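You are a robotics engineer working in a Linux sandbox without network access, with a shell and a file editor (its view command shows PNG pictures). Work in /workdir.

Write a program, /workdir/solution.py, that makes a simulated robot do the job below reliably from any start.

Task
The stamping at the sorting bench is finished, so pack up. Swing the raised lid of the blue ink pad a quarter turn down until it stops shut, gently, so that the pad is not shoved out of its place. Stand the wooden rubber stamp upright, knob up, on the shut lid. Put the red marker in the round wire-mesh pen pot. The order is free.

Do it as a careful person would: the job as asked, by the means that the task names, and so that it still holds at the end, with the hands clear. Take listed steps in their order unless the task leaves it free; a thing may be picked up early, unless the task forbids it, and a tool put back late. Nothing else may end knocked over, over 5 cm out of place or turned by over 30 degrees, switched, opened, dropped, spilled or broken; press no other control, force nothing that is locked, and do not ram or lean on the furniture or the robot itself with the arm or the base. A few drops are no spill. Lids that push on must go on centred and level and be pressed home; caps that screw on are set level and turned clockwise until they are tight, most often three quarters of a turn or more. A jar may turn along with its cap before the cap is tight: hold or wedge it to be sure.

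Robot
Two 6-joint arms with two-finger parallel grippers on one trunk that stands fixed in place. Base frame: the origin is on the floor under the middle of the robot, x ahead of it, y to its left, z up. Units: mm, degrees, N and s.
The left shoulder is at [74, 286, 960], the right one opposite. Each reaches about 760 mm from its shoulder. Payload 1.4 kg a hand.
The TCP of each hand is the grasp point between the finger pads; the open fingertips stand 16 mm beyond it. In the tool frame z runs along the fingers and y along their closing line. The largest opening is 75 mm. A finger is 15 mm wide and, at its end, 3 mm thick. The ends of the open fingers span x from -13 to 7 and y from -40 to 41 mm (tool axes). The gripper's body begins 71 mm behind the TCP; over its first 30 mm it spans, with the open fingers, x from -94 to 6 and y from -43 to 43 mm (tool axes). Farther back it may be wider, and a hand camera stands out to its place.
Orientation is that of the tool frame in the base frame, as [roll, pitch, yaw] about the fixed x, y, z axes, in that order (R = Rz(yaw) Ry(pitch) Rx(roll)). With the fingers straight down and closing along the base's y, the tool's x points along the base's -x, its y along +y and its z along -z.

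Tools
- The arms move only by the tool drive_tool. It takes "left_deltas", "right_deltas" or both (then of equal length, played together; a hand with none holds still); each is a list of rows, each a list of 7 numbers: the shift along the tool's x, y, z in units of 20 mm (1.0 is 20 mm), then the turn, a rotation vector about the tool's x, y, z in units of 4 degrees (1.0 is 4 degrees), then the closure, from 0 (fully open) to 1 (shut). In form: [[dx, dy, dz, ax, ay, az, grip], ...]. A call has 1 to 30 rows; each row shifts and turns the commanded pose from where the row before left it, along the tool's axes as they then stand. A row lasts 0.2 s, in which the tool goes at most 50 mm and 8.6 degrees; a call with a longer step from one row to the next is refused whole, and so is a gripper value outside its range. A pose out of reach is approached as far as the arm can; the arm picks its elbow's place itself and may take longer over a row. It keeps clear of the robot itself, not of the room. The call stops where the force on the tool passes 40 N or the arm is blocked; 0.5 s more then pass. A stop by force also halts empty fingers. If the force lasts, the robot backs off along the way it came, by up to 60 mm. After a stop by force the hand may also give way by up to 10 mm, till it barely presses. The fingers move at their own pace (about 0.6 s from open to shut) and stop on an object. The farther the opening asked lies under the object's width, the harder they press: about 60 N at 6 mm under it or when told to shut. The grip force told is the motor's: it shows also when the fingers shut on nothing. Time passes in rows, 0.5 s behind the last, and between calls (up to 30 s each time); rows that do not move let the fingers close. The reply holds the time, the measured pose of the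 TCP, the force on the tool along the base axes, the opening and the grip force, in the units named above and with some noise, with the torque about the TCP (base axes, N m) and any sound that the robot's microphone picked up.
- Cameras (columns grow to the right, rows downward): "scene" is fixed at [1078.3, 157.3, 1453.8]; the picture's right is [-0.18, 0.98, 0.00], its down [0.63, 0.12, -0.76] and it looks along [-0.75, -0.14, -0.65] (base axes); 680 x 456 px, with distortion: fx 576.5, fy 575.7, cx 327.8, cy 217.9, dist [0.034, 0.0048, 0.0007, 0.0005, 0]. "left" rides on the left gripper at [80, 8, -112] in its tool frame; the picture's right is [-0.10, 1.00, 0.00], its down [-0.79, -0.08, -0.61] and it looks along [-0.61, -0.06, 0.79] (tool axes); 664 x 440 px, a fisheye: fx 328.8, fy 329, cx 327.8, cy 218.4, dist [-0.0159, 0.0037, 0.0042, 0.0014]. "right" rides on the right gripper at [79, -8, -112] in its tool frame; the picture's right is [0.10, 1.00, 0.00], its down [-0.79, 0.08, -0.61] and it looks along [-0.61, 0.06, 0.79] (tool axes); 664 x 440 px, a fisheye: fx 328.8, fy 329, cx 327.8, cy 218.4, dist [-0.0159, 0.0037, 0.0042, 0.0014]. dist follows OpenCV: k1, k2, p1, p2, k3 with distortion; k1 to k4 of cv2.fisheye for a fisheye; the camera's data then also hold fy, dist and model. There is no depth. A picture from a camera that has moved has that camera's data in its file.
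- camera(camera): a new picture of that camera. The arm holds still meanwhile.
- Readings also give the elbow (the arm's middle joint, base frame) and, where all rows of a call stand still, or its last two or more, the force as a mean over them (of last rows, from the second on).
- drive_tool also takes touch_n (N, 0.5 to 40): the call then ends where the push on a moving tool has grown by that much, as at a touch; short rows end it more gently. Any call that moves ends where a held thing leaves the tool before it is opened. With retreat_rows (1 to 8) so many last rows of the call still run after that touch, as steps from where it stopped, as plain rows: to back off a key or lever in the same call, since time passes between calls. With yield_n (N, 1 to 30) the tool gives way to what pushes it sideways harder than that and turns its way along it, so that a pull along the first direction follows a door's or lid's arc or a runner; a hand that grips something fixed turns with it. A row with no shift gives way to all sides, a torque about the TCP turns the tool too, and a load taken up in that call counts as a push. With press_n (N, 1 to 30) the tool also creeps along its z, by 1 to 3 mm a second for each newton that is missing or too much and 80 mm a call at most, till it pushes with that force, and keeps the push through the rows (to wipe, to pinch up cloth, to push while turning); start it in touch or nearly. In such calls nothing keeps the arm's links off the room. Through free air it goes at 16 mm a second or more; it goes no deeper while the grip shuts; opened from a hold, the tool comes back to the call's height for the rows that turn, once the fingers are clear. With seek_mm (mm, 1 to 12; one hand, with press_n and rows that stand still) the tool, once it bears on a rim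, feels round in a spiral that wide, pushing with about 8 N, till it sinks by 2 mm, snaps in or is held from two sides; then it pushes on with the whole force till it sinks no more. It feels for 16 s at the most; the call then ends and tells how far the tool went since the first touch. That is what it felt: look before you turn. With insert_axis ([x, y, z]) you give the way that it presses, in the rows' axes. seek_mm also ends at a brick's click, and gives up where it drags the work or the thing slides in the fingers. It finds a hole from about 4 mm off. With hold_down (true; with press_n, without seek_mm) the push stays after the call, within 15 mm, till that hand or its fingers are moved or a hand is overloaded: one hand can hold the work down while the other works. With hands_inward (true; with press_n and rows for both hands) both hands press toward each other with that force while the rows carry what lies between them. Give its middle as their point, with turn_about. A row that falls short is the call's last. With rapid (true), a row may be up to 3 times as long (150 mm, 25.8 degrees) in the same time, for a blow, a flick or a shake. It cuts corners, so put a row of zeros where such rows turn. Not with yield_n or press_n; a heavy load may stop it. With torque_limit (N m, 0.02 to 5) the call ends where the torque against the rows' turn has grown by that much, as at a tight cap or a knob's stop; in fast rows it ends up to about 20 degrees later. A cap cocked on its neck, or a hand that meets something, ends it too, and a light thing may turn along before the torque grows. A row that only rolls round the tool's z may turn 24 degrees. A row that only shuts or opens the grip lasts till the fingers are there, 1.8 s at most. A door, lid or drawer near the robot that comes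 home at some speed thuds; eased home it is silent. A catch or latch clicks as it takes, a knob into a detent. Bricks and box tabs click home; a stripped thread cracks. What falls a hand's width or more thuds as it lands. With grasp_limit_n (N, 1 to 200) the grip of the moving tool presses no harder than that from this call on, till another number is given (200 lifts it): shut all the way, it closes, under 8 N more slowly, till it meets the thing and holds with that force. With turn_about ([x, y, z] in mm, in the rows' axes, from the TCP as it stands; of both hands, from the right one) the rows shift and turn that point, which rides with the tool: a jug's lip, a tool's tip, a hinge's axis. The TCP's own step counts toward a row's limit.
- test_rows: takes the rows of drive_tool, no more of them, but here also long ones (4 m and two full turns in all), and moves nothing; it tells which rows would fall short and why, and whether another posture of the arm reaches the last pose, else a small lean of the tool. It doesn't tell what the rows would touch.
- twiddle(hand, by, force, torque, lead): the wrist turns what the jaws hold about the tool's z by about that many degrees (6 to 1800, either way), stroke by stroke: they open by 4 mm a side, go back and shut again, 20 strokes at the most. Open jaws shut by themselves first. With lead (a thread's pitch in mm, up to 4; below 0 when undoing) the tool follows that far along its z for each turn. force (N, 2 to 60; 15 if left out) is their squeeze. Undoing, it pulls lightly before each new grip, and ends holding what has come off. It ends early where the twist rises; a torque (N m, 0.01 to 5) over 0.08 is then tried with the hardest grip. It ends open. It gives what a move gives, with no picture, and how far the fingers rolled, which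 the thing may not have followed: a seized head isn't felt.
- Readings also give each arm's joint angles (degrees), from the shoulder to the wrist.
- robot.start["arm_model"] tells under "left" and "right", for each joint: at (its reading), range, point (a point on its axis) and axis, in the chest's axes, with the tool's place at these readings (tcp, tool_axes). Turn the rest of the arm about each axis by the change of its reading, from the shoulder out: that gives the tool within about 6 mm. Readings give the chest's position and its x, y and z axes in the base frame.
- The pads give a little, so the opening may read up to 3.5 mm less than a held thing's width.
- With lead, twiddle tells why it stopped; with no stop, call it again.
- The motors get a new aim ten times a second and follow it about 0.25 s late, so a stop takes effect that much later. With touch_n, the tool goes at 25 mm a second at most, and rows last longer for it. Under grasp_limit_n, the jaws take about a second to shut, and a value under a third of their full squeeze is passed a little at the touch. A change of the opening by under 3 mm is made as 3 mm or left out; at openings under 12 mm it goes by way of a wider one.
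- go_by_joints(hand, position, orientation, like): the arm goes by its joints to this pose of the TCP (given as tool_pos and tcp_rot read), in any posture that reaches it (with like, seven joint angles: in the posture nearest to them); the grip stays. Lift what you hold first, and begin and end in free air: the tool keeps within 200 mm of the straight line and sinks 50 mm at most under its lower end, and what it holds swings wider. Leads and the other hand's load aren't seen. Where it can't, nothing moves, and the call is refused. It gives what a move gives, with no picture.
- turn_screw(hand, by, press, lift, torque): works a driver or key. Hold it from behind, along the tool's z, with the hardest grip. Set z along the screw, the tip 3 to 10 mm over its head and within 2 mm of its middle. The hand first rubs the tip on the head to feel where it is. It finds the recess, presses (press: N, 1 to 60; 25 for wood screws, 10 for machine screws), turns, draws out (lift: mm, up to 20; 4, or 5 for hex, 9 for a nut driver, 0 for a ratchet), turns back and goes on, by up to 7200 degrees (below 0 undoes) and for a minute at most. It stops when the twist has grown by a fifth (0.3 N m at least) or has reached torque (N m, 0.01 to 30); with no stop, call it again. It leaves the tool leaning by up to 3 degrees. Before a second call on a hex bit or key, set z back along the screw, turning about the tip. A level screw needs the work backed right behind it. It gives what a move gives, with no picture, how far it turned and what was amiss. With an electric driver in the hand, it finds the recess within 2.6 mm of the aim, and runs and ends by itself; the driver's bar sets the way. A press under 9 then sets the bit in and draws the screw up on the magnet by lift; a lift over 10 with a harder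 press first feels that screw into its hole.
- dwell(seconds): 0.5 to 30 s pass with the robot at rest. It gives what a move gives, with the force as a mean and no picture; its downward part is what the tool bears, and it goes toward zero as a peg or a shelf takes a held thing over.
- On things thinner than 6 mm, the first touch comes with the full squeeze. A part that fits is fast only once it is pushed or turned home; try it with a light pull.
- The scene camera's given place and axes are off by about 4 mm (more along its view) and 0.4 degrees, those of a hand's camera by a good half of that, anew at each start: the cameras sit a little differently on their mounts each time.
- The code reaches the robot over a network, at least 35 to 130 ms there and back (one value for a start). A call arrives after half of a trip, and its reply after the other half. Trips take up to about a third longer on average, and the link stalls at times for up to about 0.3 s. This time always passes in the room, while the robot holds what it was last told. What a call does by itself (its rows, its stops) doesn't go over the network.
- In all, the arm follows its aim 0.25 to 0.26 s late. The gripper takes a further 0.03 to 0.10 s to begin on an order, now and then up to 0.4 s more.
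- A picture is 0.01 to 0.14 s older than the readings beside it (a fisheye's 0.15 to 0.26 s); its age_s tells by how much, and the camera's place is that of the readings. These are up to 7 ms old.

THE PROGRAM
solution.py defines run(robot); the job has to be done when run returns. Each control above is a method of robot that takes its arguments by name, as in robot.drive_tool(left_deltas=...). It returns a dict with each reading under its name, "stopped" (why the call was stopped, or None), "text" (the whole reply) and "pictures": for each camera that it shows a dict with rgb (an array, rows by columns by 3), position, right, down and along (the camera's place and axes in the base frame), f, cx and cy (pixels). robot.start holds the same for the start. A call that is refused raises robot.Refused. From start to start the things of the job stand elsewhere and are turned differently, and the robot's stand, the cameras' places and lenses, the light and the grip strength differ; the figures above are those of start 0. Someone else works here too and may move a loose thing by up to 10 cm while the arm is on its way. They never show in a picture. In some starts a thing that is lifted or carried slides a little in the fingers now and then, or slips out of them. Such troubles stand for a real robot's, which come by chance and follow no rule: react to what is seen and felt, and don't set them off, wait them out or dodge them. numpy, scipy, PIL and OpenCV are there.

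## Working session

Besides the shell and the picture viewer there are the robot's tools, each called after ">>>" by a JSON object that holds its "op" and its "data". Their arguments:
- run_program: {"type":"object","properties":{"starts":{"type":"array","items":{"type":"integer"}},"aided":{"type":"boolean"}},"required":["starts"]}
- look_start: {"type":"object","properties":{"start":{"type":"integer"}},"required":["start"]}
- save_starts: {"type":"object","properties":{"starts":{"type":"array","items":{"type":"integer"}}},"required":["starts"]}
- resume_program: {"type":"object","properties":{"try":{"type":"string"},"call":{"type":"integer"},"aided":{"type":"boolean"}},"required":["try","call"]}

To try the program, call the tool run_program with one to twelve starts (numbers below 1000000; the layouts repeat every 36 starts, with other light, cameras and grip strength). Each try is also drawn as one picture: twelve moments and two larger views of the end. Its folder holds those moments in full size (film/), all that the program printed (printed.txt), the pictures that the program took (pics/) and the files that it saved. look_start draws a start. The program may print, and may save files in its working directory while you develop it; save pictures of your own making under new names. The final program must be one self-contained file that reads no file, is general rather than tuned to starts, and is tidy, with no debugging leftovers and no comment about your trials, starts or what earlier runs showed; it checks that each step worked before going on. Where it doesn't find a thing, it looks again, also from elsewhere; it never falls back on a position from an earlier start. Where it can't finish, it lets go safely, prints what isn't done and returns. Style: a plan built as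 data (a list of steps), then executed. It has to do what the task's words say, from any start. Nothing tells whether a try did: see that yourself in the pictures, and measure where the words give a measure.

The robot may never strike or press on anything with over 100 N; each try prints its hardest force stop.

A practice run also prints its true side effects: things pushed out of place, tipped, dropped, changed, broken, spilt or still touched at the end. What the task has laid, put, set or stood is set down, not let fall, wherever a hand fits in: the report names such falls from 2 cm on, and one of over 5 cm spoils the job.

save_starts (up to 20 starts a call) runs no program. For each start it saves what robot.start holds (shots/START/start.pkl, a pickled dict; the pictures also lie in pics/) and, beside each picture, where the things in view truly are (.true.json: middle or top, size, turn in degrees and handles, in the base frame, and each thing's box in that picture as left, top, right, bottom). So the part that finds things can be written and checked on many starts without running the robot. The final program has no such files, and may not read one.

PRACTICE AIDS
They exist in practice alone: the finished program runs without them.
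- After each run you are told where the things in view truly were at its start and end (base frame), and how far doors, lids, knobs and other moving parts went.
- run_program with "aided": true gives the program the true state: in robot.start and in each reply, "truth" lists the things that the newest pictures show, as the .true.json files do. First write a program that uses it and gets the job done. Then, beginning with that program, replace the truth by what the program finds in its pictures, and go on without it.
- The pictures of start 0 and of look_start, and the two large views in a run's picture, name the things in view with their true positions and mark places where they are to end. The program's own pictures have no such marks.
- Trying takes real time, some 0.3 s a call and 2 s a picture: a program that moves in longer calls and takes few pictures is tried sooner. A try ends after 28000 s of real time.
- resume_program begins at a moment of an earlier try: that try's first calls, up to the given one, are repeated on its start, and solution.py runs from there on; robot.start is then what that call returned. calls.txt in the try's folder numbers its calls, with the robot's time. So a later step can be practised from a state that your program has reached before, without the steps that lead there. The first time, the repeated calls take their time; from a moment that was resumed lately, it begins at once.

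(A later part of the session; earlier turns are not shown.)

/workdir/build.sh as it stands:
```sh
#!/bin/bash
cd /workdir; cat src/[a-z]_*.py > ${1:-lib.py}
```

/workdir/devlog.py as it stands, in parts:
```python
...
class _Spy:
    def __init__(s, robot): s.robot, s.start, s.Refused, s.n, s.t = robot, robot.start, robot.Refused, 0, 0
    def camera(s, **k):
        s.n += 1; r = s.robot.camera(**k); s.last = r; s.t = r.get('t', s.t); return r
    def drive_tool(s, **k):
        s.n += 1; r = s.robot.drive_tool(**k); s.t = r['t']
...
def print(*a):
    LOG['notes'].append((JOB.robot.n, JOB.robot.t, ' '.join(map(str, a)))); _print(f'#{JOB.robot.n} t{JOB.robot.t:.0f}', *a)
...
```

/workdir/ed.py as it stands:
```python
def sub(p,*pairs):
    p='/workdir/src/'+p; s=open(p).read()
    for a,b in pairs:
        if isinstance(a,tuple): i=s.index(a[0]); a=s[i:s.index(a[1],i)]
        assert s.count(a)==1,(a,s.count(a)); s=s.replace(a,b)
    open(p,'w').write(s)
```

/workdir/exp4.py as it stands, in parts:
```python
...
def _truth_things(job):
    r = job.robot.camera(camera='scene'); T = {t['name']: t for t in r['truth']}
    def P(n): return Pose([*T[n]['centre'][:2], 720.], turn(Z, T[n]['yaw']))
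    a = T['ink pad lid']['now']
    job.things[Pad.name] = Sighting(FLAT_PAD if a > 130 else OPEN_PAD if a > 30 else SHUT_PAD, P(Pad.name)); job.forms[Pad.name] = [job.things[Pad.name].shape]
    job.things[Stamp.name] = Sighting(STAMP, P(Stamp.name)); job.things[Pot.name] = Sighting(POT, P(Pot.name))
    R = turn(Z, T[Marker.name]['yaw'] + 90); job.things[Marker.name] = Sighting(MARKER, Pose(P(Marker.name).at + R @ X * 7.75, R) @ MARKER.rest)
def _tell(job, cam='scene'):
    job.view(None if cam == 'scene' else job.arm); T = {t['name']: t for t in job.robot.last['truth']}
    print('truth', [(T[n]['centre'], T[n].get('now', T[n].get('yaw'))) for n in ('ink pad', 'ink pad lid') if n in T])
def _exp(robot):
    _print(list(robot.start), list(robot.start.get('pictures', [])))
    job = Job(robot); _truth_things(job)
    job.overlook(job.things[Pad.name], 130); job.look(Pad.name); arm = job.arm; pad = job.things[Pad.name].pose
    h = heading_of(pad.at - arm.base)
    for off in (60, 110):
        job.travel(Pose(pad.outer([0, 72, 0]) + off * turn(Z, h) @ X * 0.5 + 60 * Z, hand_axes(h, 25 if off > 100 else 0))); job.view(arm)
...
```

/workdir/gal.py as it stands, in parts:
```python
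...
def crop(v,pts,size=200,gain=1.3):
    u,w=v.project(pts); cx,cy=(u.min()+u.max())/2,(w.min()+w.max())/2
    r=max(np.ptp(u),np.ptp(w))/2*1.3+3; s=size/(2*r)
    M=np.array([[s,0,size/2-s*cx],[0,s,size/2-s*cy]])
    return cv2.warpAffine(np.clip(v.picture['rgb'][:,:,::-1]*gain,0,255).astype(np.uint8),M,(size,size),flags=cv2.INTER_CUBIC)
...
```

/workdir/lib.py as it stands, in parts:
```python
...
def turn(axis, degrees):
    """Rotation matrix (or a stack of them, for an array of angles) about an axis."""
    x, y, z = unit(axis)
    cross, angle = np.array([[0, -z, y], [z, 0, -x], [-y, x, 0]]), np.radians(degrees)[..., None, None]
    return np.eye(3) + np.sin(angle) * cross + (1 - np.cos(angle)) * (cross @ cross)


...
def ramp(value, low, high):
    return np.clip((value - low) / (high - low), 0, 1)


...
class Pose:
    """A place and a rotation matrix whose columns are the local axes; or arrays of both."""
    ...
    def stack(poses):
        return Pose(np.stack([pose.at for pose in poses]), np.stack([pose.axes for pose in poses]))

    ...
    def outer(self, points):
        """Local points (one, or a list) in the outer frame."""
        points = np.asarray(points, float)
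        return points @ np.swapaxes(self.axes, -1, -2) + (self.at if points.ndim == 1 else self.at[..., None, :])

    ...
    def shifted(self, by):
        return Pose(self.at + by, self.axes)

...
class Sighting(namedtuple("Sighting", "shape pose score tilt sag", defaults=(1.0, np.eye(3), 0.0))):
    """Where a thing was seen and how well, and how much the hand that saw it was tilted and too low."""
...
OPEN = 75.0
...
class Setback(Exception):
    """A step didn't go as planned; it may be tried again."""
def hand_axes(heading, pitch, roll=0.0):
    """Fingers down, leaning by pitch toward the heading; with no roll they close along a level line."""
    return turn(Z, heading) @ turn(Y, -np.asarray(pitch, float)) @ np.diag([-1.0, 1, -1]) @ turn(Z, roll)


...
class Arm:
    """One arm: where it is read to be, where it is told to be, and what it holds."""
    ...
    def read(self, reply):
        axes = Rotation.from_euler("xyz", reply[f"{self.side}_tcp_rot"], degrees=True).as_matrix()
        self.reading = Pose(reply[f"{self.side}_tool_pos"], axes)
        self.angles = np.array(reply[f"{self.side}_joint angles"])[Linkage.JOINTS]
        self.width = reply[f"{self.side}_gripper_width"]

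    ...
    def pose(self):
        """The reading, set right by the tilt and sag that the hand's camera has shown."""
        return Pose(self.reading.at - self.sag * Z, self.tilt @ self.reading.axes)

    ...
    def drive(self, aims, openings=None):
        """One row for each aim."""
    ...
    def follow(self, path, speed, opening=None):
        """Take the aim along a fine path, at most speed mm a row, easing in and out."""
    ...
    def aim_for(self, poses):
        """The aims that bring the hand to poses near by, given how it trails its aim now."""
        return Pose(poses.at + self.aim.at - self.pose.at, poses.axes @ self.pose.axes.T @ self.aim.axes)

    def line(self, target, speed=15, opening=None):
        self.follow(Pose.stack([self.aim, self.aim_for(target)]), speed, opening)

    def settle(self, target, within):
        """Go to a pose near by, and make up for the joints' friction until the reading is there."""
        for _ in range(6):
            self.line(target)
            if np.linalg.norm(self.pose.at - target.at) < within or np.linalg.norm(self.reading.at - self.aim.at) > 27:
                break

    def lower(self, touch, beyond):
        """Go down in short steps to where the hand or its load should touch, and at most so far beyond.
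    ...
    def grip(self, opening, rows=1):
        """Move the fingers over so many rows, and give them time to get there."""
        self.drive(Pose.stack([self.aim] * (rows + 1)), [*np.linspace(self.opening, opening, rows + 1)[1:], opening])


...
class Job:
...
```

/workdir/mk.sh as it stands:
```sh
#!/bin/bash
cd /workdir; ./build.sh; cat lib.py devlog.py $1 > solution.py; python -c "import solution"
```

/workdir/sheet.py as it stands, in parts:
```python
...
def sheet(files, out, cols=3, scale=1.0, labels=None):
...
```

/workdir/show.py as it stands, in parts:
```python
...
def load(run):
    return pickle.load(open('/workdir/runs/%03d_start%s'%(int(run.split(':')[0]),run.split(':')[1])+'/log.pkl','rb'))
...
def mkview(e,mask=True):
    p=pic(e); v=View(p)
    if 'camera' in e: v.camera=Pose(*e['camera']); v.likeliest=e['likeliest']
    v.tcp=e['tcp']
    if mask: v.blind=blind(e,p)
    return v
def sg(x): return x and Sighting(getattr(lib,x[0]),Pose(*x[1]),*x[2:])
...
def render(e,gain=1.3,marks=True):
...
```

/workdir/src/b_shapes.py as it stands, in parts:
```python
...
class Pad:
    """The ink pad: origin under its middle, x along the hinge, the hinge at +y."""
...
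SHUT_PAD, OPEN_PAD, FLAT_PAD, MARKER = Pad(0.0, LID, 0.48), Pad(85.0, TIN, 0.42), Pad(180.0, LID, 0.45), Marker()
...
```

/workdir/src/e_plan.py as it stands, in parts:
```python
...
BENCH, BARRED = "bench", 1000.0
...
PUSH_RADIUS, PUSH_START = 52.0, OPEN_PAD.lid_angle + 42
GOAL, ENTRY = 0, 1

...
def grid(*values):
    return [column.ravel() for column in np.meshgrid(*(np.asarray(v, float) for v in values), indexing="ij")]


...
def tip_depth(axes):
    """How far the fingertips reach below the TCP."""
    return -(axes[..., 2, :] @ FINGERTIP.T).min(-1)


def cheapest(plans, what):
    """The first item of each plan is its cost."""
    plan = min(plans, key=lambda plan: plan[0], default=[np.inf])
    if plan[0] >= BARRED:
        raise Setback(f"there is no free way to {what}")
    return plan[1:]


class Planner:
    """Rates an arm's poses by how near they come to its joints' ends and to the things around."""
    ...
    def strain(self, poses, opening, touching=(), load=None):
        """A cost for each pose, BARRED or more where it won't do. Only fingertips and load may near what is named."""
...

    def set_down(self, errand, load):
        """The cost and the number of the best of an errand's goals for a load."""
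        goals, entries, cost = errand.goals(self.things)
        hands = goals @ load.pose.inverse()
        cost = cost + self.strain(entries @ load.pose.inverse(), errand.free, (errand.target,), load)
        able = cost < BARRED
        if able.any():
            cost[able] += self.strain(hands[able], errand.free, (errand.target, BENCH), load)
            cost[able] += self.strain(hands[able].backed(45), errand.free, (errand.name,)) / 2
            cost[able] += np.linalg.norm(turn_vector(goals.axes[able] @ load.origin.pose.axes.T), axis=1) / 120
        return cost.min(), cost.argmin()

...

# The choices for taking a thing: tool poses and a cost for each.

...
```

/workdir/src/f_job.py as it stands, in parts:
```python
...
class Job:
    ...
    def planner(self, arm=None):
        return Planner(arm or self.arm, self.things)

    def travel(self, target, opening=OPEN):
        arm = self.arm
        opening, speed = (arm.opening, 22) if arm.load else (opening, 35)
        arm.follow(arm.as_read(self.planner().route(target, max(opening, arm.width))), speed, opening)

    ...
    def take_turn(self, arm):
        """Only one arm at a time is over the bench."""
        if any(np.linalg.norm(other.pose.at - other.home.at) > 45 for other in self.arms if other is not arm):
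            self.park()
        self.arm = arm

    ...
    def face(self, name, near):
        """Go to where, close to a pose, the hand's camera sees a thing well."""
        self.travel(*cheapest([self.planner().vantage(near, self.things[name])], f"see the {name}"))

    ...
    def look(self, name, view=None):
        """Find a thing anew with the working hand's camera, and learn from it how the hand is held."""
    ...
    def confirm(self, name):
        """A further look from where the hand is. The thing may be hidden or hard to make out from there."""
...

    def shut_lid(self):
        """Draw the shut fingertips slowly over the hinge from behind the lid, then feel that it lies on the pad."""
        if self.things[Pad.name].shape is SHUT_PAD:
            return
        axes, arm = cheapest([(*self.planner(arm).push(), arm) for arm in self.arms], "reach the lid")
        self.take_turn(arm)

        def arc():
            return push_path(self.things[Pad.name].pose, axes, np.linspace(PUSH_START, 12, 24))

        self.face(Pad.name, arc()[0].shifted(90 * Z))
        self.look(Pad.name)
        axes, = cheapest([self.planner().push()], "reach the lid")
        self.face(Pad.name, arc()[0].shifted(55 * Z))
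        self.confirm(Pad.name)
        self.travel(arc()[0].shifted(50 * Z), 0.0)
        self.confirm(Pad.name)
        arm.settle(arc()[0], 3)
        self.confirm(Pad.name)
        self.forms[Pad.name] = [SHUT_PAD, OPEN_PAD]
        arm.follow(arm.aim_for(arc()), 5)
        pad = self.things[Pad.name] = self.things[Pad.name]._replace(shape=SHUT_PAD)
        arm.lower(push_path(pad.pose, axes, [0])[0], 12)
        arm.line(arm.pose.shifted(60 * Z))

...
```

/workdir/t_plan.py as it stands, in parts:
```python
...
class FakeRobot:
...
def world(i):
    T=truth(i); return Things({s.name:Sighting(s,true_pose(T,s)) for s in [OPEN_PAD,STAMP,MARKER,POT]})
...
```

>>> {"op": "resume_program", "data": {"try": "011_start19", "call": 18, "aided": true}}

```text
start 19: the program ran to its end; ended at 57 s after 0 calls; force stops 0; side effects: none; picture: runs/012_start19/film.png
truly, at the start (base frame, mm): ink pad lid middle [500.0, -94.0, 764.0], turned to 85.0 degrees (shut 0.0, open 180.0); rubber stamp middle [351.0, -317.0, 759.0], turned 153.0 degrees; ink pad middle [500.0, -133.0, 726.0], turned 0.0 degrees; red marker middle [515.0, 55.0, 727.0], turned -90.0 degrees; pen pot middle [347.0, 146.0, 769.0], turned 17.0 degrees; marker cap middle [581.0, 55.0, 727.0], turned -90.0 degrees
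truly, at the end (base frame, mm): ink pad lid middle [553.0, -105.0, 723.0], turned to 180.0 degrees (shut 0.0, open 180.0); rubber stamp middle [351.0, -317.0, 759.0], turned 153.0 degrees; ink pad middle [565.0, -177.0, 726.0], turned 9.0 degrees; red marker middle [515.0, 55.0, 727.0], turned -90.0 degrees; pen pot middle [347.0, 146.0, 769.0], turned 17.0 degrees
truly, parts that move: ink pad lid turns from 0 (shut) to 180 (open) degrees: 85 at the start, 85 to 180 on the way, 180 at the end
['stopped', 'text', 't', 'left_tool_pos', 'left_tcp_rot', 'left_contact_force', 'left_wrist_torque', 'left_gripper_width', 'left_grasp_force', 'left_joint angles', 'left_elbow', 'right_tool_pos', 'right_tcp_rot', 'right_contact_force', 'right_wrist_torque', 'right_gripper_width', 'right_grasp_force', 'right_joint angles', 'right_elbow', "right joints allow a turn about the tool's z of", 'chest position', 'chest axes', 'truth', 'pictures', 'arm_model'] []
Traceback (most recent call last):
  File "solution.py", line 1395, in run
    try: _run(_Spy(robot))
         ~~~~^^^^^^^^^^^^^
  File "solution.py", line 1412, in _exp
    job = Job(robot); _truth_things(job)
  File "solution.py", line 1362, in _i
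    global JOB; JOB = self; _init(self, robot)
                            ~~~~~^^^^^^^^^^^^^
  File "solution.py", line 979, in __init__
    self.arms = [Arm(robot, side) for side in ("left", "right")]
                 ~~~^^^^^^^^^^^^^
  File "solution.py", line 648, in __init__
    self.base, self.picture = self.linkage.points[0], robot.start["pictures"][side]
                                                      ~~~~~~~~~~~~~~~~~~~~~~~^^^^^^
KeyError: 'left'
```

```bash
cd /workdir && python - <<'EOF'
s=open('devlog.py').read()
s=s.replace("    def __init__(s, robot): s.robot, s.start, s.Refused, s.n, s.t = robot, robot.start, robot.Refused, 0, 0\n","""    def __init__(s, robot):
        s.robot, s.start, s.Refused, s.n, s.t = robot, robot.start, robot.Refused, 0, 0
        if 'left' not in s.start['pictures']: s.start = dict(s.start, pictures={c: s.camera(camera=c)['pictures'][c] for c in ('left', 'right')})
""")
open('devlog.py','w').write(s)
EOF
sed -i '/_print(list/d' exp4.py; ./mk.sh exp4.py
```

```text
(no output)
```

>>> {"op": "resume_program", "data": {"try": "011_start19", "call": 18, "aided": true}}

```text
start 19: the program ran to its end; ended at 64 s after 5 calls; force stops 0; side effects: none; picture: runs/013_start19/film.png
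truly, at the start (base frame, mm): ink pad lid middle [500.0, -94.0, 764.0], turned to 85.0 degrees (shut 0.0, open 180.0); rubber stamp middle [351.0, -317.0, 759.0], turned 153.0 degrees; ink pad middle [500.0, -133.0, 726.0], turned 0.0 degrees; red marker middle [515.0, 55.0, 727.0], turned -90.0 degrees; pen pot middle [347.0, 146.0, 769.0], turned 17.0 degrees; marker cap middle [581.0, 55.0, 727.0], turned -90.0 degrees
truly, at the end (base frame, mm): ink pad lid middle [553.0, -105.0, 723.0], turned to 180.0 degrees (shut 0.0, open 180.0); rubber stamp middle [351.0, -317.0, 759.0], turned 153.0 degrees; ink pad middle [565.0, -177.0, 726.0], turned 9.0 degrees; red marker middle [515.0, 55.0, 727.0], turned -90.0 degrees; pen pot middle [347.0, 146.0, 769.0], turned 17.0 degrees; marker cap middle [581.0, 55.0, 727.0], turned -90.0 degrees; oblong clear tub middle [749.0, -9.0, 754.0], turned -92.0 degrees; oblong transfer offcut middle [750.0, -277.0, 725.0], its own corners [[735.0, -252.0, 724.0], [737.0, -304.0, 724.0], [765.0, -303.0, 724.0], [763.0, -251.0, 724.0]], 100% lying open; cut-out transfer middle [773.0, -261.0, 725.0], its own corners [[746.0, -236.0, 724.0], [747.0, -285.0, 726.0], [799.0, -267.0, 724.0], [799.0, -254.0, 724.0]], 100% lying open; yellow paper scrap middle [795.0, 172.0, 724.0], its own corners [[786.0, 176.0, 724.0], [793.0, 163.0, 724.0], [803.0, 169.0, 724.0], [796.0, 182.0, 724.0]], 100% lying open; yellow paper scrap middle [831.0, 158.0, 724.0], its own corners [[828.0, 167.0, 724.0], [823.0, 153.0, 724.0], [834.0, 149.0, 724.0], [839.0, 163.0, 724.0]], 100% lying open; pointed transfer offcut middle [786.0, -311.0, 724.0], its own corners [[771.0, -301.0, 724.0], [771.0, -301.0, 724.0], [797.0, -323.0, 724.0], [800.0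, -302.0, 724.0]], 100% lying open; small blue button middle [872.0, 142.0, 729.0], turned -37.0 degrees; small blue button middle [872.0, 156.0, 729.0], turned -82.0 degrees; low clear tub middle [924.0, -4.0, 750.0], turned -90.0 degrees; coral bowl middle [914.0, -161.0, 763.0], turned -90.0 degrees
truly, parts that move: ink pad lid turns from 0 (shut) to 180 (open) degrees: 85 at the start, 85 to 180 on the way, 180 at the end
Traceback (most recent call last):
  File "solution.py", line 1397, in run
    try: _run(_Spy(robot))
         ~~~~^^^^^^^^^^^^^
  File "solution.py", line 1417, in _exp
    job.travel(Pose(pad.outer([0, 72, 0]) + off * turn(Z, h) @ X * 0.5 + 60 * Z, hand_axes(h, 25 if off > 100 else 0))); job.view(arm)
    ~~~~~~~~~~^^^^^^^^^^^^^^^^^^^^^^^^^^^^^^^^^^^^^^^^^^^^^^^^^^^^^^^^^^^^^^^^^^^^^^^^^^^^^^^^^^^^^^^^^^^^^^^^^^^^^^^^^
  File "solution.py", line 990, in travel
    arm.follow(arm.as_read(self.planner().route(target, max(opening, arm.width))), speed, opening)
                           ~~~~~~~~~~~~~~~~~~~~^^^^^^^^^^^^^^^^^^^^^^^^^^^^^^^^^
  File "solution.py", line 850, in route
    return cheapest(options, f"move the {self.arm.side} hand")[0]
           ~~~~~~~~^^^^^^^^^^^^^^^^^^^^^^^^^^^^^^^^^^^^^^^^^^^
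  File "solution.py", line 789, in cheapest
    raise Setback(f"there is no free way to {what}")
<run_path>.Setback: there is no free way to move the left hand
```

```bash
cd /workdir && export OMP_NUM_THREADS=1 OPENBLAS_NUM_THREADS=1; python show.py 13:19 finds; python -c "
from show import *
from gal import crop
L=load('13:19'); E=[e for e in L['views'] if e['cam']!='scene']
ims=[cv2.resize(render(E[0]),(900,600))]
for e in E:
    v=mkview(e); s=sg(E[-1]['things']['ink pad']); ims.append(cv2.resize(crop(v,s.pose.outer([[-55,36,0],[55,36,0],[55,108,0],[-55,108,0]]),900,1.6)[150:750],(900,600)))
sheet(ims,'v/s.png',cols=2)"
```

```text
5 left look again FLAT_PAD share 1.0 -> ('FLAT_PAD', [559, -181, 728], 1.18, 'tilt', 3.8, 'sag', 4.7) off 8 {'FLAT_PAD': 1.18} 
```

View /workdir/v/s.png

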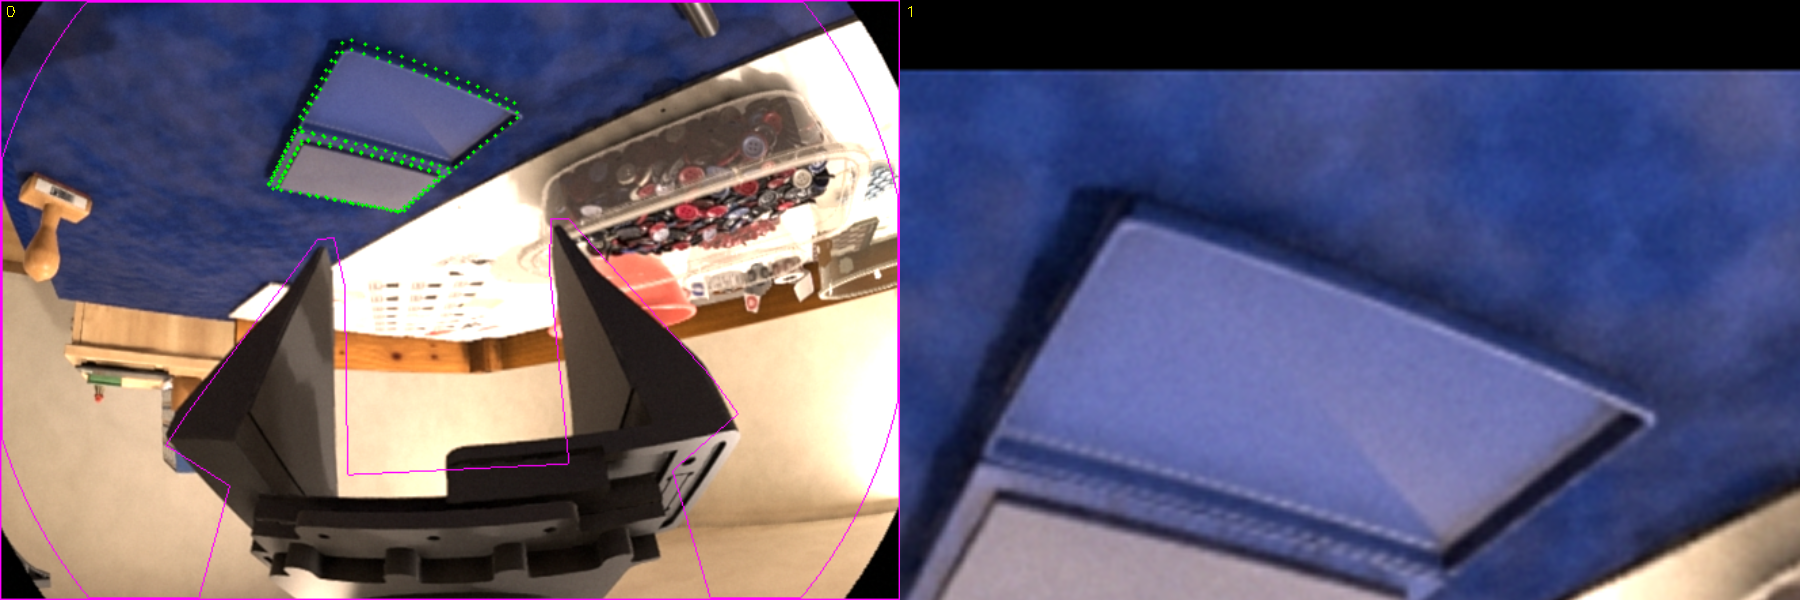

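```bash
cd /workdir && export OMP_NUM_THREADS=1 OPENBLAS_NUM_THREADS=1; python - <<'EOF'
from ed import sub
sub('e_plan.py',
("""    def set_down(self, errand, load):""",'''    def lift(self):
        """The cost and the tool's axes of the best way to raise a flat lid: on one open finger, sloped like a ramp."""
        pad = self.things[Pad.name]
        heading, pitch, slope = grid([-20, 0, 20, 160, 180, 200], range(-30, 41, 10), [14, 22, 30])
        axes = pad.pose.axes @ turn(X, -slope) @ hand_axes(heading, pitch)
        lying = Planner(self.arm, {**self.things, Pad.name: pad._replace(shape=SHUT_PAD)})
        path = lift_path(pad.pose, axes, np.linspace(LIFT_START, LIFT_END, 6))
        cost = lying.strain(path, OPEN, (Pad.name, BENCH)).max(1) + self.strain(path[:, 0].shifted(50 * Z), OPEN)
        cost += np.square(pitch / 30) + np.square((slope - 25) / 10) + 8 * np.square(np.sin(np.radians(heading)))
        return cost.min(), axes[cost.argmin()]

    def set_down(self, errand, load):'''),
("GOAL, ENTRY = 0, 1","LIFT_START, LIFT_END = 190.0, 45.0\nGOAL, ENTRY = 0, 1"),
("# The choices for taking a thing",'''def lift_path(pad, axes, angles):
    """Tool poses that take the lower open fingertip along the bench to a flat lid's rim, and up round the hinge."""
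    radius = np.interp(angles, [90, 135, 186, LIFT_START], [55, 64, 67, 82])[:, None]
    tips = [0, Pad.HALF_WIDTH, Pad.HINGE_Z] + radius * (np.sin(np.radians(angles))[:, None] * Z - np.cos(np.radians(angles))[:, None] * Y)
    tips[:, 2] = np.maximum(tips[:, 2], 0)
    finger = -np.sign(axes[..., 2:, 1]) * OPEN / 2 * axes[..., 1]
    at = pad.outer(tips) - (finger + axes @ [0, 0, 16.0] * [1, 1, 0] - np.multiply.outer(tip_depth(axes), Z))[..., None, :]
    return Pose(at, axes[..., None, :, :])


# The choices for taking a thing'''))
sub('f_job.py',
("    def shut_lid(self):",'''    def lift_lid(self):
        """A lid that lies flat open is taken by its rim with the rubber of one finger, and led up and over."""
        if self.things[Pad.name].shape is not FLAT_PAD:
            return
        axes, arm = cheapest([(*self.planner(arm).lift(), arm) for arm in self.arms], "reach the flat lid")
        self.take_turn(arm)

        def at(angle):
            return lift_path(self.things[Pad.name].pose, axes, [angle])[0]

        self.face(Pad.name, at(LIFT_START).shifted(110 * Z))
        self.look(Pad.name)
        axes, = cheapest([self.planner().lift()], "reach the flat lid")
        self.travel(at(LIFT_START).shifted(60 * Z))
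        self.confirm(Pad.name)
        arm.settle(at(LIFT_START).shifted(25 * Z), 3)
        height = arm.lower(at(LIFT_START), 12)
        if not -12 < height < 12:
            raise Setback("the fingertip did not find the bench beside the lid")
        arm.sag += height
        for angle in (188.5, 187, 186, *range(182, 130, -4)):
            arm.line(at(angle), 5)
            _tell(self, 'hand') if angle % 8 == 2 else None
        arm.follow(arm.aim_for(lift_path(self.things[Pad.name].pose, axes, np.linspace(134, LIFT_END, 18))), 5)
        self.things[Pad.name] = self.things[Pad.name]._replace(shape=SHUT_PAD)
        arm.line(arm.pose.shifted(50 * Z))

    def shut_lid(self):'''))
s=open('exp4.py').read()
s=s[:s.index('    job.overlook')]+"    job.lift_lid(); _tell(job)\n_run = _exp\n"
open('exp4.py','w').write(s)
EOF
./mk.sh exp4.py; python - <<'EOF'
from t_plan2 import *
for i,(x,y,yaw) in {19:(565,-177,9),15:(321,-329,-168)}.items():
    r=FakeRobot(i); W=world(i); W[Pad.name]=Sighting(FLAT_PAD,Pose([x,y,720.],turn(Z,yaw)))
    for h in ('left','right'):
        a=Arm(r,h); c,ax=Planner(a,W).lift(); print(i,h,round(c,1),(W[Pad.name].pose.axes.T@ax).round(2).tolist())
EOF
```

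```text
19 left 4.7 [[-0.72, 0.34, 0.6], [-0.09, 0.81, -0.57], [-0.69, -0.47, -0.55]]
19 right 1.1 [[-0.87, 0.0, 0.5], [-0.19, 0.93, -0.32], [-0.46, -0.37, -0.8]]
15 left inf [[-0.81, 0.34, -0.47], [0.41, 0.91, -0.04], [0.41, -0.23, -0.88]]
15 right 0.6 [[0.98, -0.0, -0.17], [-0.07, -0.93, -0.37], [-0.16, 0.37, -0.91]]
```

>>> {"op": "resume_program", "data": {"try": "011_start19", "call": 18, "aided": true}}

```text
start 19: the program ran to its end; ended at 109 s after 43 calls; force stops 0; side effects: none; picture: runs/014_start19/film.png
truly, at the start (base frame, mm): ink pad lid middle [500.0, -94.0, 764.0], turned to 85.0 degrees (shut 0.0, open 180.0); rubber stamp middle [351.0, -317.0, 759.0], turned 153.0 degrees; ink pad middle [500.0, -133.0, 726.0], turned 0.0 degrees; red marker middle [515.0, 55.0, 727.0], turned -90.0 degrees; pen pot middle [347.0, 146.0, 769.0], turned 17.0 degrees; marker cap middle [581.0, 55.0, 727.0], turned -90.0 degrees
truly, at the end (base frame, mm): ink pad lid middle [555.0, -118.0, 723.0], turned to 180.0 degrees (shut 0.0, open 180.0); rubber stamp middle [351.0, -317.0, 759.0], turned 153.0 degrees; ink pad middle [567.0, -190.0, 726.0], turned 9.0 degrees; red marker middle [515.0, 55.0, 727.0], turned -90.0 degrees; pen pot middle [347.0, 146.0, 769.0], turned 17.0 degrees; oblong transfer offcut middle [750.0, -277.0, 725.0], its own corners [[735.0, -252.0, 724.0], [737.0, -304.0, 724.0], [765.0, -303.0, 724.0], [763.0, -251.0, 724.0]], 100% lying open; cut-out transfer middle [773.0, -261.0, 725.0], its own corners [[746.0, -236.0, 724.0], [747.0, -285.0, 726.0], [799.0, -267.0, 724.0], [799.0, -254.0, 724.0]], 100% lying open; pointed transfer offcut middle [786.0, -311.0, 724.0], its own corners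 [[771.0, -301.0, 724.0], [771.0, -301.0, 724.0], [797.0, -323.0, 724.0], [800.0, -302.0, 724.0]], 100% lying open; oblong clear tub middle [749.0, -9.0, 754.0], turned -92.0 degrees; marker cap middle [581.0, 55.0, 727.0], turned -90.0 degrees; blank grey slip middle [743.0, -493.0, 731.0], its own corners [[731.0, -466.0, 730.0], [734.0, -521.0, 730.0], [755.0, -520.0, 730.0], [752.0, -465.0, 729.0]], 100% lying open; coral bowl middle [914.0, -161.0, 763.0], turned -90.0 degrees; yellow note middle [922.0, -388.0, 726.0], its own corners [[885.0, -374.0, 725.0], [908.0, -425.0, 728.0], [959.0, -403.0, 729.0], [936.0, -351.0, 727.0]], 100% lying open; transfer sheet middle [869.0, -469.0, 728.0], its own corners [[700.0, -381.0, 724.0], [899.0, -658.0, 730.0], [1039.0, -557.0, 727.0], [840.0, -281.0, 724.0]], 100% lying open; low clear tub middle [924.0, -4.0, 750.0], turned -90.0 degrees; large catalogue cover middle [777.0, -561.0, 728.0], turned to -0.0 degrees (shut 0.0, open 178.0)
truly, parts that move: ink pad lid turns from 0 (shut) to 180 (open) degrees: 85 at the start, 85 to 180 on the way, 180 at the end; large catalogue cover turns from 0 (shut) to 178 (open) degrees: -0 at the start, -0 to -0 on the way, -0 at the end
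#21 t82 truth [([567.0, -189.0, 726.0], 9.0), ([556.0, -117.0, 723.0], 180.0)]
#24 t85 truth [([567.0, -190.0, 726.0], 9.0), ([555.0, -118.0, 723.0], 180.0)]
#27 t88 truth [([567.0, -190.0, 726.0], 9.0), ([555.0, -118.0, 723.0], 180.0)]
#30 t91 truth [([567.0, -190.0, 726.0], 9.0), ([555.0, -118.0, 723.0], 180.0)]
#33 t94 truth [([567.0, -190.0, 726.0], 9.0), ([555.0, -118.0, 723.0], 180.0)]
#36 t97 truth [([567.0, -190.0, 726.0], 9.0), ([555.0, -118.0, 723.0], 180.0)]
#39 t99 truth [([567.0, -190.0, 726.0], 9.0), ([555.0, -118.0, 723.0], 180.0)]
#43 t108 truth [([567.0, -190.0, 726.0], 9.0), ([555.0, -118.0, 723.0], 180.0)]
```

```bash
cd /workdir && export OMP_NUM_THREADS=1 OPENBLAS_NUM_THREADS=1; python show.py 14:19 finds | cut -c1-180;  python show.py 14:19 moves 8 31 | cut -c1-120; python -c "
from show import *
L=load('14:19'); E=[e for e in L['views'] if e['cam']!='scene'][1:5]
sheet([render(e,1.6,i==0) for i,e in enumerate(E)],'v/s.png',cols=2,scale=1.2)"
```

```text
5 right lift_lid/look again FLAT_PAD share 1.0 -> ('FLAT_PAD', [570, -173, 728], 1.37, 'tilt', 3.6, 'sag', -3.3) off 9 {'FLAT_PAD': 1.37} 
7 right lift_lid/confirm again FLAT_PAD share 0.68 -> ('FLAT_PAD', [577, -180, 728], 1.22, 'tilt', 1.8, 'sag', 2.0) off 11 {'FLAT_PAD': 1.22} 
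8 70.0 r 4 lift_lid/settle [551.8, -95.8, 774.1] lag [2.0, -3.3, 6.1] 0.9 F [-7, -5, 1] w 75.1  
9 71.0 r 2 lift_lid/lower [554.5, -94.8, 765.8] lag [3.5, -2.3, 5.8] 0.5 F [1, 2, 0] w 75.1  
10 71.9 r 1 lift_lid/lower [556.3, -94.2, 764.2] lag [5.5, -1.1, 9.9] 1.1 F [-1, 0, 1] w 75.1  
11 72.8 r 1 lift_lid/lower [555.3, -95.1, 758.1] lag [5.6, -1.1, 8.9] 1.0 F [-4, -2, 3] w 75.1  
12 73.6 r 1 lift_lid/lower [555.3, -95.1, 755.9] lag [6.1, -0.7, 9.8] 1.1 F [3, 3, 2] w 75.1  
13 74.5 r 1 lift_lid/lower [554.1, -95.5, 752.2] lag [5.5, -0.7, 9.1] 0.9 F [1, 0, 1] w 75.1  
14 75.3 r 1 lift_lid/lower [553.9, -95.6, 750.5] lag [5.2, -0.6, 10.4] 0.9 F [-3, -1, 3] w 74.9  
15 76.2 r 1 lift_lid/lower [553.9, -95.6, 750.4] lag [5.2, -0.6, 13.3] 0.9 F [-3, -2, 5] w 74.9  
16 77.0 r 1 lift_lid/lower [553.8, -95.4, 750.2] lag [5.1, -0.4, 16.1] 0.9 F [-7, -4, 5] w 74.9  
17 78.3 r 3 lift_lid/lower [554.2, -95.4, 750.9] lag [5.5, -0.4, 3.7] 0.9 F [3, 3, 0] w 75.1  
18 79.3 r 2 lift_lid [554.7, -96.4, 750.8] lag [5.1, 4.3, 4.3] 1.0 F [5, 4, 0] w 75.1  
19 80.6 r 3 lift_lid [555.2, -105.9, 749.7] lag [4.3, 4.7, 3.8] 1.7 F [-4, -1, 2] w 75.1  
20 81.6 r 2 lift_lid [556.8, -112.7, 751.8] lag [4.5, 1.9, 4.4] 0.8 F [4, 4, 0] w 75.1  
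22 83.5 r 2 lift_lid [556.3, -112.3, 751.3] lag [4.1, -1.3, -0.3] 0.4 F [5, 3, -1] w 74.9  
23 84.7 r 3 lift_lid [552.9, -112.2, 753.2] lag [0.4, -3.5, -7.6] 0.7 F [3, 2, -2] w 75.1  
25 87.1 r 4 lift_lid [556.1, -110.7, 765.4] lag [-0.3, -4.5, -7.1] 1.0 F [1, 0, -1] w 75.1  
26 88.1 r 2 lift_lid [557.3, -110.2, 768.7] lag [0.1, -3.3, -8.1] 1.1 F [2, 2, -2] w 75.1  
28 89.9 r 2 lift_lid [558.4, -109.6, 774.0] lag [1.3, -0.9, -8.3] 0.8 F [2, 1, -2] w 75.1  
29 91.0 r 2 lift_lid [557.9, -113.9, 780.5] lag [1.9, -0.8, -6.3] 0.5 F [10, 7, -3] w 75.1  
31 92.5 r 1 lift_lid [553.7, -116.5, 779.6] lag [-2.0, -2.7, -9.5] 1.0 F [-1, 1, -2] w 75.1  
```

View /workdir/v/s.png

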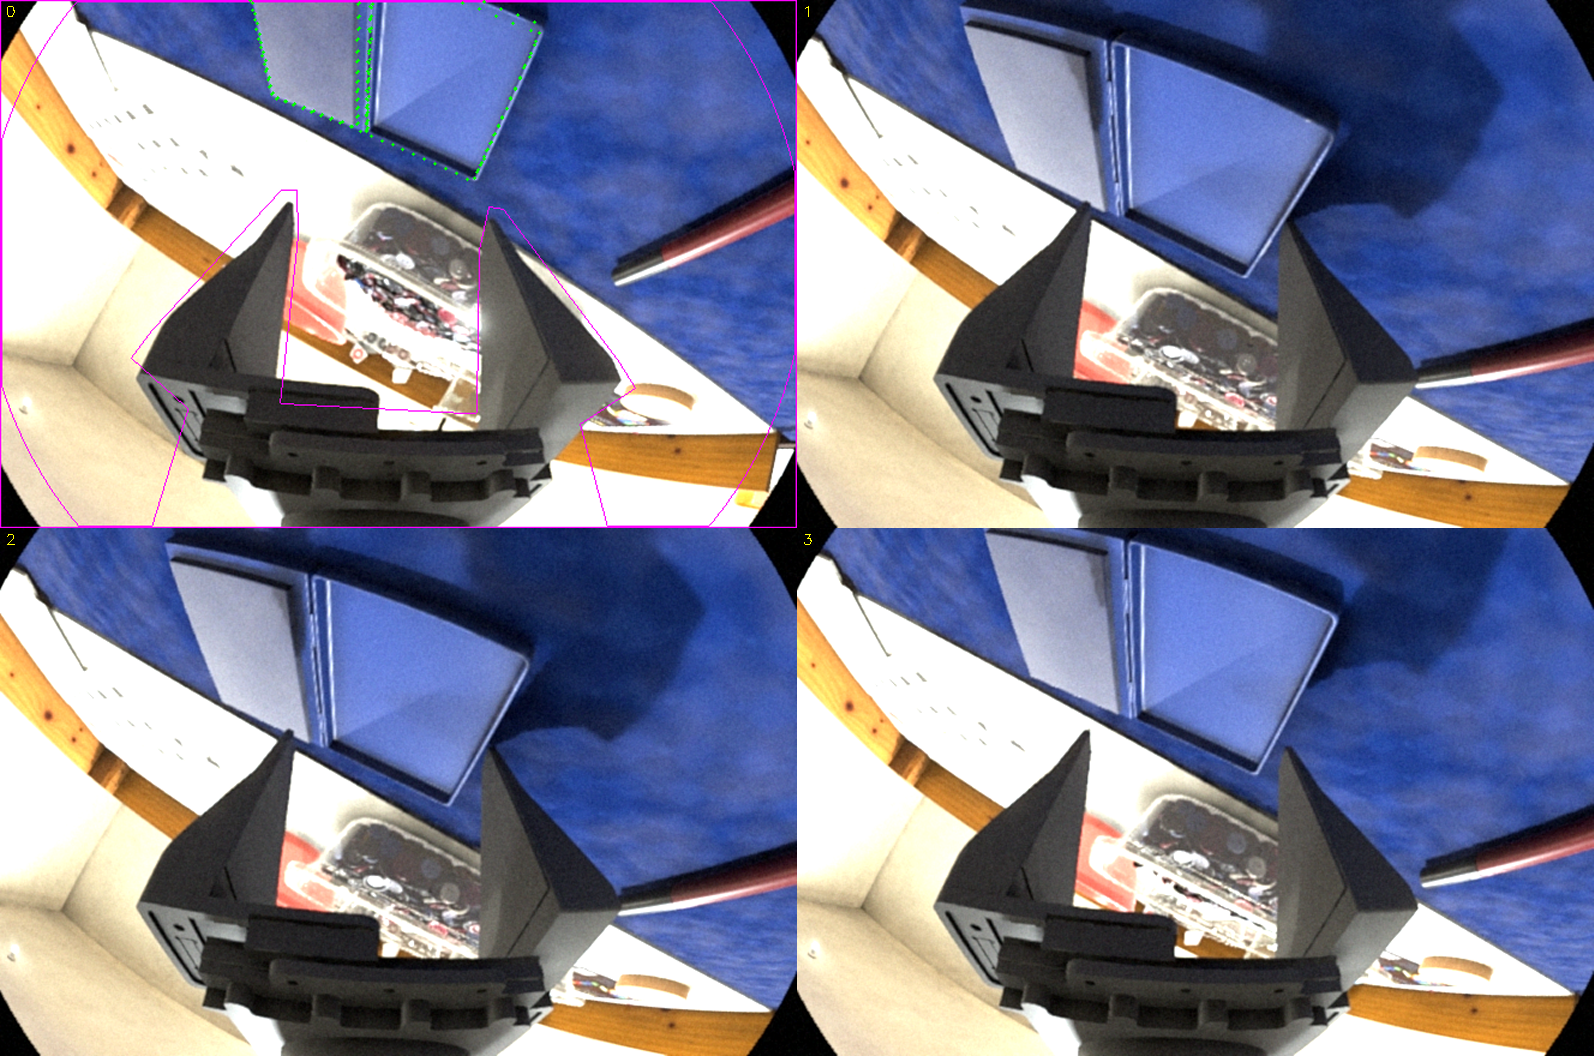

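```bash
cd /workdir && export OMP_NUM_THREADS=1 OPENBLAS_NUM_THREADS=1; cat > exp5.py <<'EOF'

def _exp(robot):
    job = Job(robot); _truth_things(job); self = job
    axes, arm = cheapest([(*self.planner(arm).lift(), arm) for arm in self.arms], "reach the flat lid")
    self.take_turn(arm)
    def at(angle): return lift_path(self.things[Pad.name].pose, axes, [angle])[0]
    self.face(Pad.name, at(LIFT_START).shifted(110 * Z)); self.look(Pad.name)
    self.travel(at(LIFT_START).shifted(60 * Z)); self.confirm(Pad.name)
    arm.settle(at(LIFT_START).shifted(25 * Z), 3)
    arm.sag += arm.lower(at(LIFT_START), 12)
    arm.line(arm.pose.shifted(8 * Z), 5)
    w = 75
    for k in range(3):
        w -= 4; arm.grip(w); _tell(self, 'hand')
    inward = -self.things[Pad.name].pose.axes[:, 1]
    for k in range(4):
        aims = Pose.stack([arm.aim.shifted((i + 1) * (2.5 * Z + 0.3 * k * inward)) for i in range(4)])
        arm.drive(aims, [w - 3.1 * (i + 1) * (k < 2) for i in range(4)]); w = arm.opening; _tell(self, 'hand')
_run = _exp
EOF
cat exp4.py exp5.py > v/x.py; ./mk.sh v/x.py
```

```text
(no output)
```

>>> {"op": "resume_program", "data": {"try": "011_start19", "call": 18, "aided": true}}

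```text
start 19: the program ran to its end; ended at 92 s after 31 calls; force stops 0; side effects: none; picture: runs/015_start19/film.png
truly, at the start (base frame, mm): ink pad lid middle [500.0, -94.0, 764.0], turned to 85.0 degrees (shut 0.0, open 180.0); rubber stamp middle [351.0, -317.0, 759.0], turned 153.0 degrees; ink pad middle [500.0, -133.0, 726.0], turned 0.0 degrees; red marker middle [515.0, 55.0, 727.0], turned -90.0 degrees; pen pot middle [347.0, 146.0, 769.0], turned 17.0 degrees; marker cap middle [581.0, 55.0, 727.0], turned -90.0 degrees
truly, at the end (base frame, mm): ink pad lid middle [554.0, -111.0, 723.0], turned to 180.0 degrees (shut 0.0, open 180.0); rubber stamp middle [351.0, -317.0, 759.0], turned 153.0 degrees; ink pad middle [566.0, -182.0, 726.0], turned 10.0 degrees; red marker middle [515.0, 55.0, 727.0], turned -90.0 degrees; pen pot middle [347.0, 146.0, 769.0], turned 17.0 degrees; marker cap middle [581.0, 55.0, 727.0], turned -90.0 degrees; oblong clear tub middle [749.0, -9.0, 754.0], turned -92.0 degrees; oblong transfer offcut middle [750.0, -277.0, 725.0], its own corners [[735.0, -252.0, 724.0], [737.0, -304.0, 724.0], [765.0, -303.0, 724.0], [763.0, -251.0, 724.0]], 100% lying open; cut-out transfer middle [773.0, -261.0, 725.0], its own corners [[746.0, -236.0, 724.0], [747.0, -285.0, 726.0], [799.0, -267.0, 724.0], [799.0, -254.0, 724.0]], 100% lying open; pointed transfer offcut middle [786.0, -311.0, 724.0], its own corners [[771.0, -301.0, 724.0], [771.0, -301.0, 724.0], [797.0, -323.0, 724.0], [800.0, -302.0, 724.0]], 100% lying open; yellow paper scrap middle [795.0, 172.0, 724.0], its own corners [[786.0, 176.0, 724.0], [793.0, 163.0, 724.0], [803.0, 169.0, 724.0], [796.0, 182.0, 724.0]], 100% lying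 open; coral bowl middle [914.0, -161.0, 763.0], turned -90.0 degrees; yellow paper scrap middle [831.0, 158.0, 724.0], its own corners [[828.0, 167.0, 724.0], [823.0, 153.0, 724.0], [834.0, 149.0, 724.0], [839.0, 163.0, 724.0]], 100% lying open; low clear tub middle [924.0, -4.0, 750.0], turned -90.0 degrees; peach lid middle [742.0, 278.0, 732.0], turned -90.0 degrees; tall clear tub middle [909.0, 149.0, 773.0], turned -90.0 degrees
truly, parts that move: ink pad lid turns from 0 (shut) to 180 (open) degrees: 85 at the start, 85 to 180 on the way, 180 at the end
#19 t80 truth [([565.0, -177.0, 726.0], 9.0), ([553.0, -105.0, 723.0], 180.0)]
#21 t81 truth [([565.0, -177.0, 726.0], 9.0), ([553.0, -105.0, 723.0], 180.0)]
#23 t83 truth [([565.0, -177.0, 726.0], 9.0), ([553.0, -105.0, 723.0], 180.0)]
#25 t85 truth [([566.0, -182.0, 726.0], 10.0), ([554.0, -111.0, 723.0], 180.0)]
#27 t88 truth [([566.0, -182.0, 726.0], 10.0), ([554.0, -111.0, 723.0], 180.0)]
#29 t90 truth [([566.0, -182.0, 726.0], 10.0), ([554.0, -111.0, 723.0], 180.0)]
#31 t92 truth [([566.0, -182.0, 726.0], 10.0), ([554.0, -111.0, 723.0], 180.0)]
```

```bash
cd /workdir && python show.py 15:19 moves 14 40 | cut -c1-120
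```

```text
14 75.3 r 1 lower [548.6, -92.4, 751.6] lag [2.1, -0.8, 11.9] 0.3 F [-9, -5, 5] w 74.9  
15 76.2 r 1 lower [548.7, -92.4, 751.5] lag [2.0, -0.9, 14.8] 0.3 F [-8, -5, 7] w 74.9  
16 77.2 r 2 lower [548.8, -92.8, 752.0] lag [2.1, -1.3, 3.5] 0.3 F [-8, -5, 3] w 75.1  
17 78.5 r 3  [548.6, -92.9, 752.3] lag [1.9, -1.4, -4.2] 0.2 F [-3, -2, -1] w 75.1  
18 79.5 r 2 grip [548.2, -92.8, 753.9] lag [1.5, -1.3, -2.6] 0.5 F [0, 0, -1] w 70.9  
20 81.4 r 2 grip [548.2, -92.7, 752.9] lag [1.5, -1.2, -3.6] 0.4 F [4, 3, -1] w 67.0  
22 83.2 r 2 grip [547.4, -93.7, 752.5] lag [0.7, -2.2, -4.0] 0.6 F [1, 2, -1] w 63.0  
24 85.3 r 4  [544.7, -94.8, 755.3] lag [-2.0, -3.3, -11.2] 1.2 F [3, 3, -4] w 51.1  
26 87.5 r 4  [546.9, -95.4, 768.8] lag [-0.1, -2.7, -7.7] 0.7 F [7, 5, -2] w 38.2  
28 89.6 r 4  [545.7, -97.4, 774.4] lag [-1.7, -2.3, -12.1] 1.2 F [0, 0, -2] w 38.2  
30 91.8 r 4  [548.8, -99.3, 789.2] lag [0.8, -0.7, -7.3] 0.5 F [6, 4, -1] w 38.2  
```

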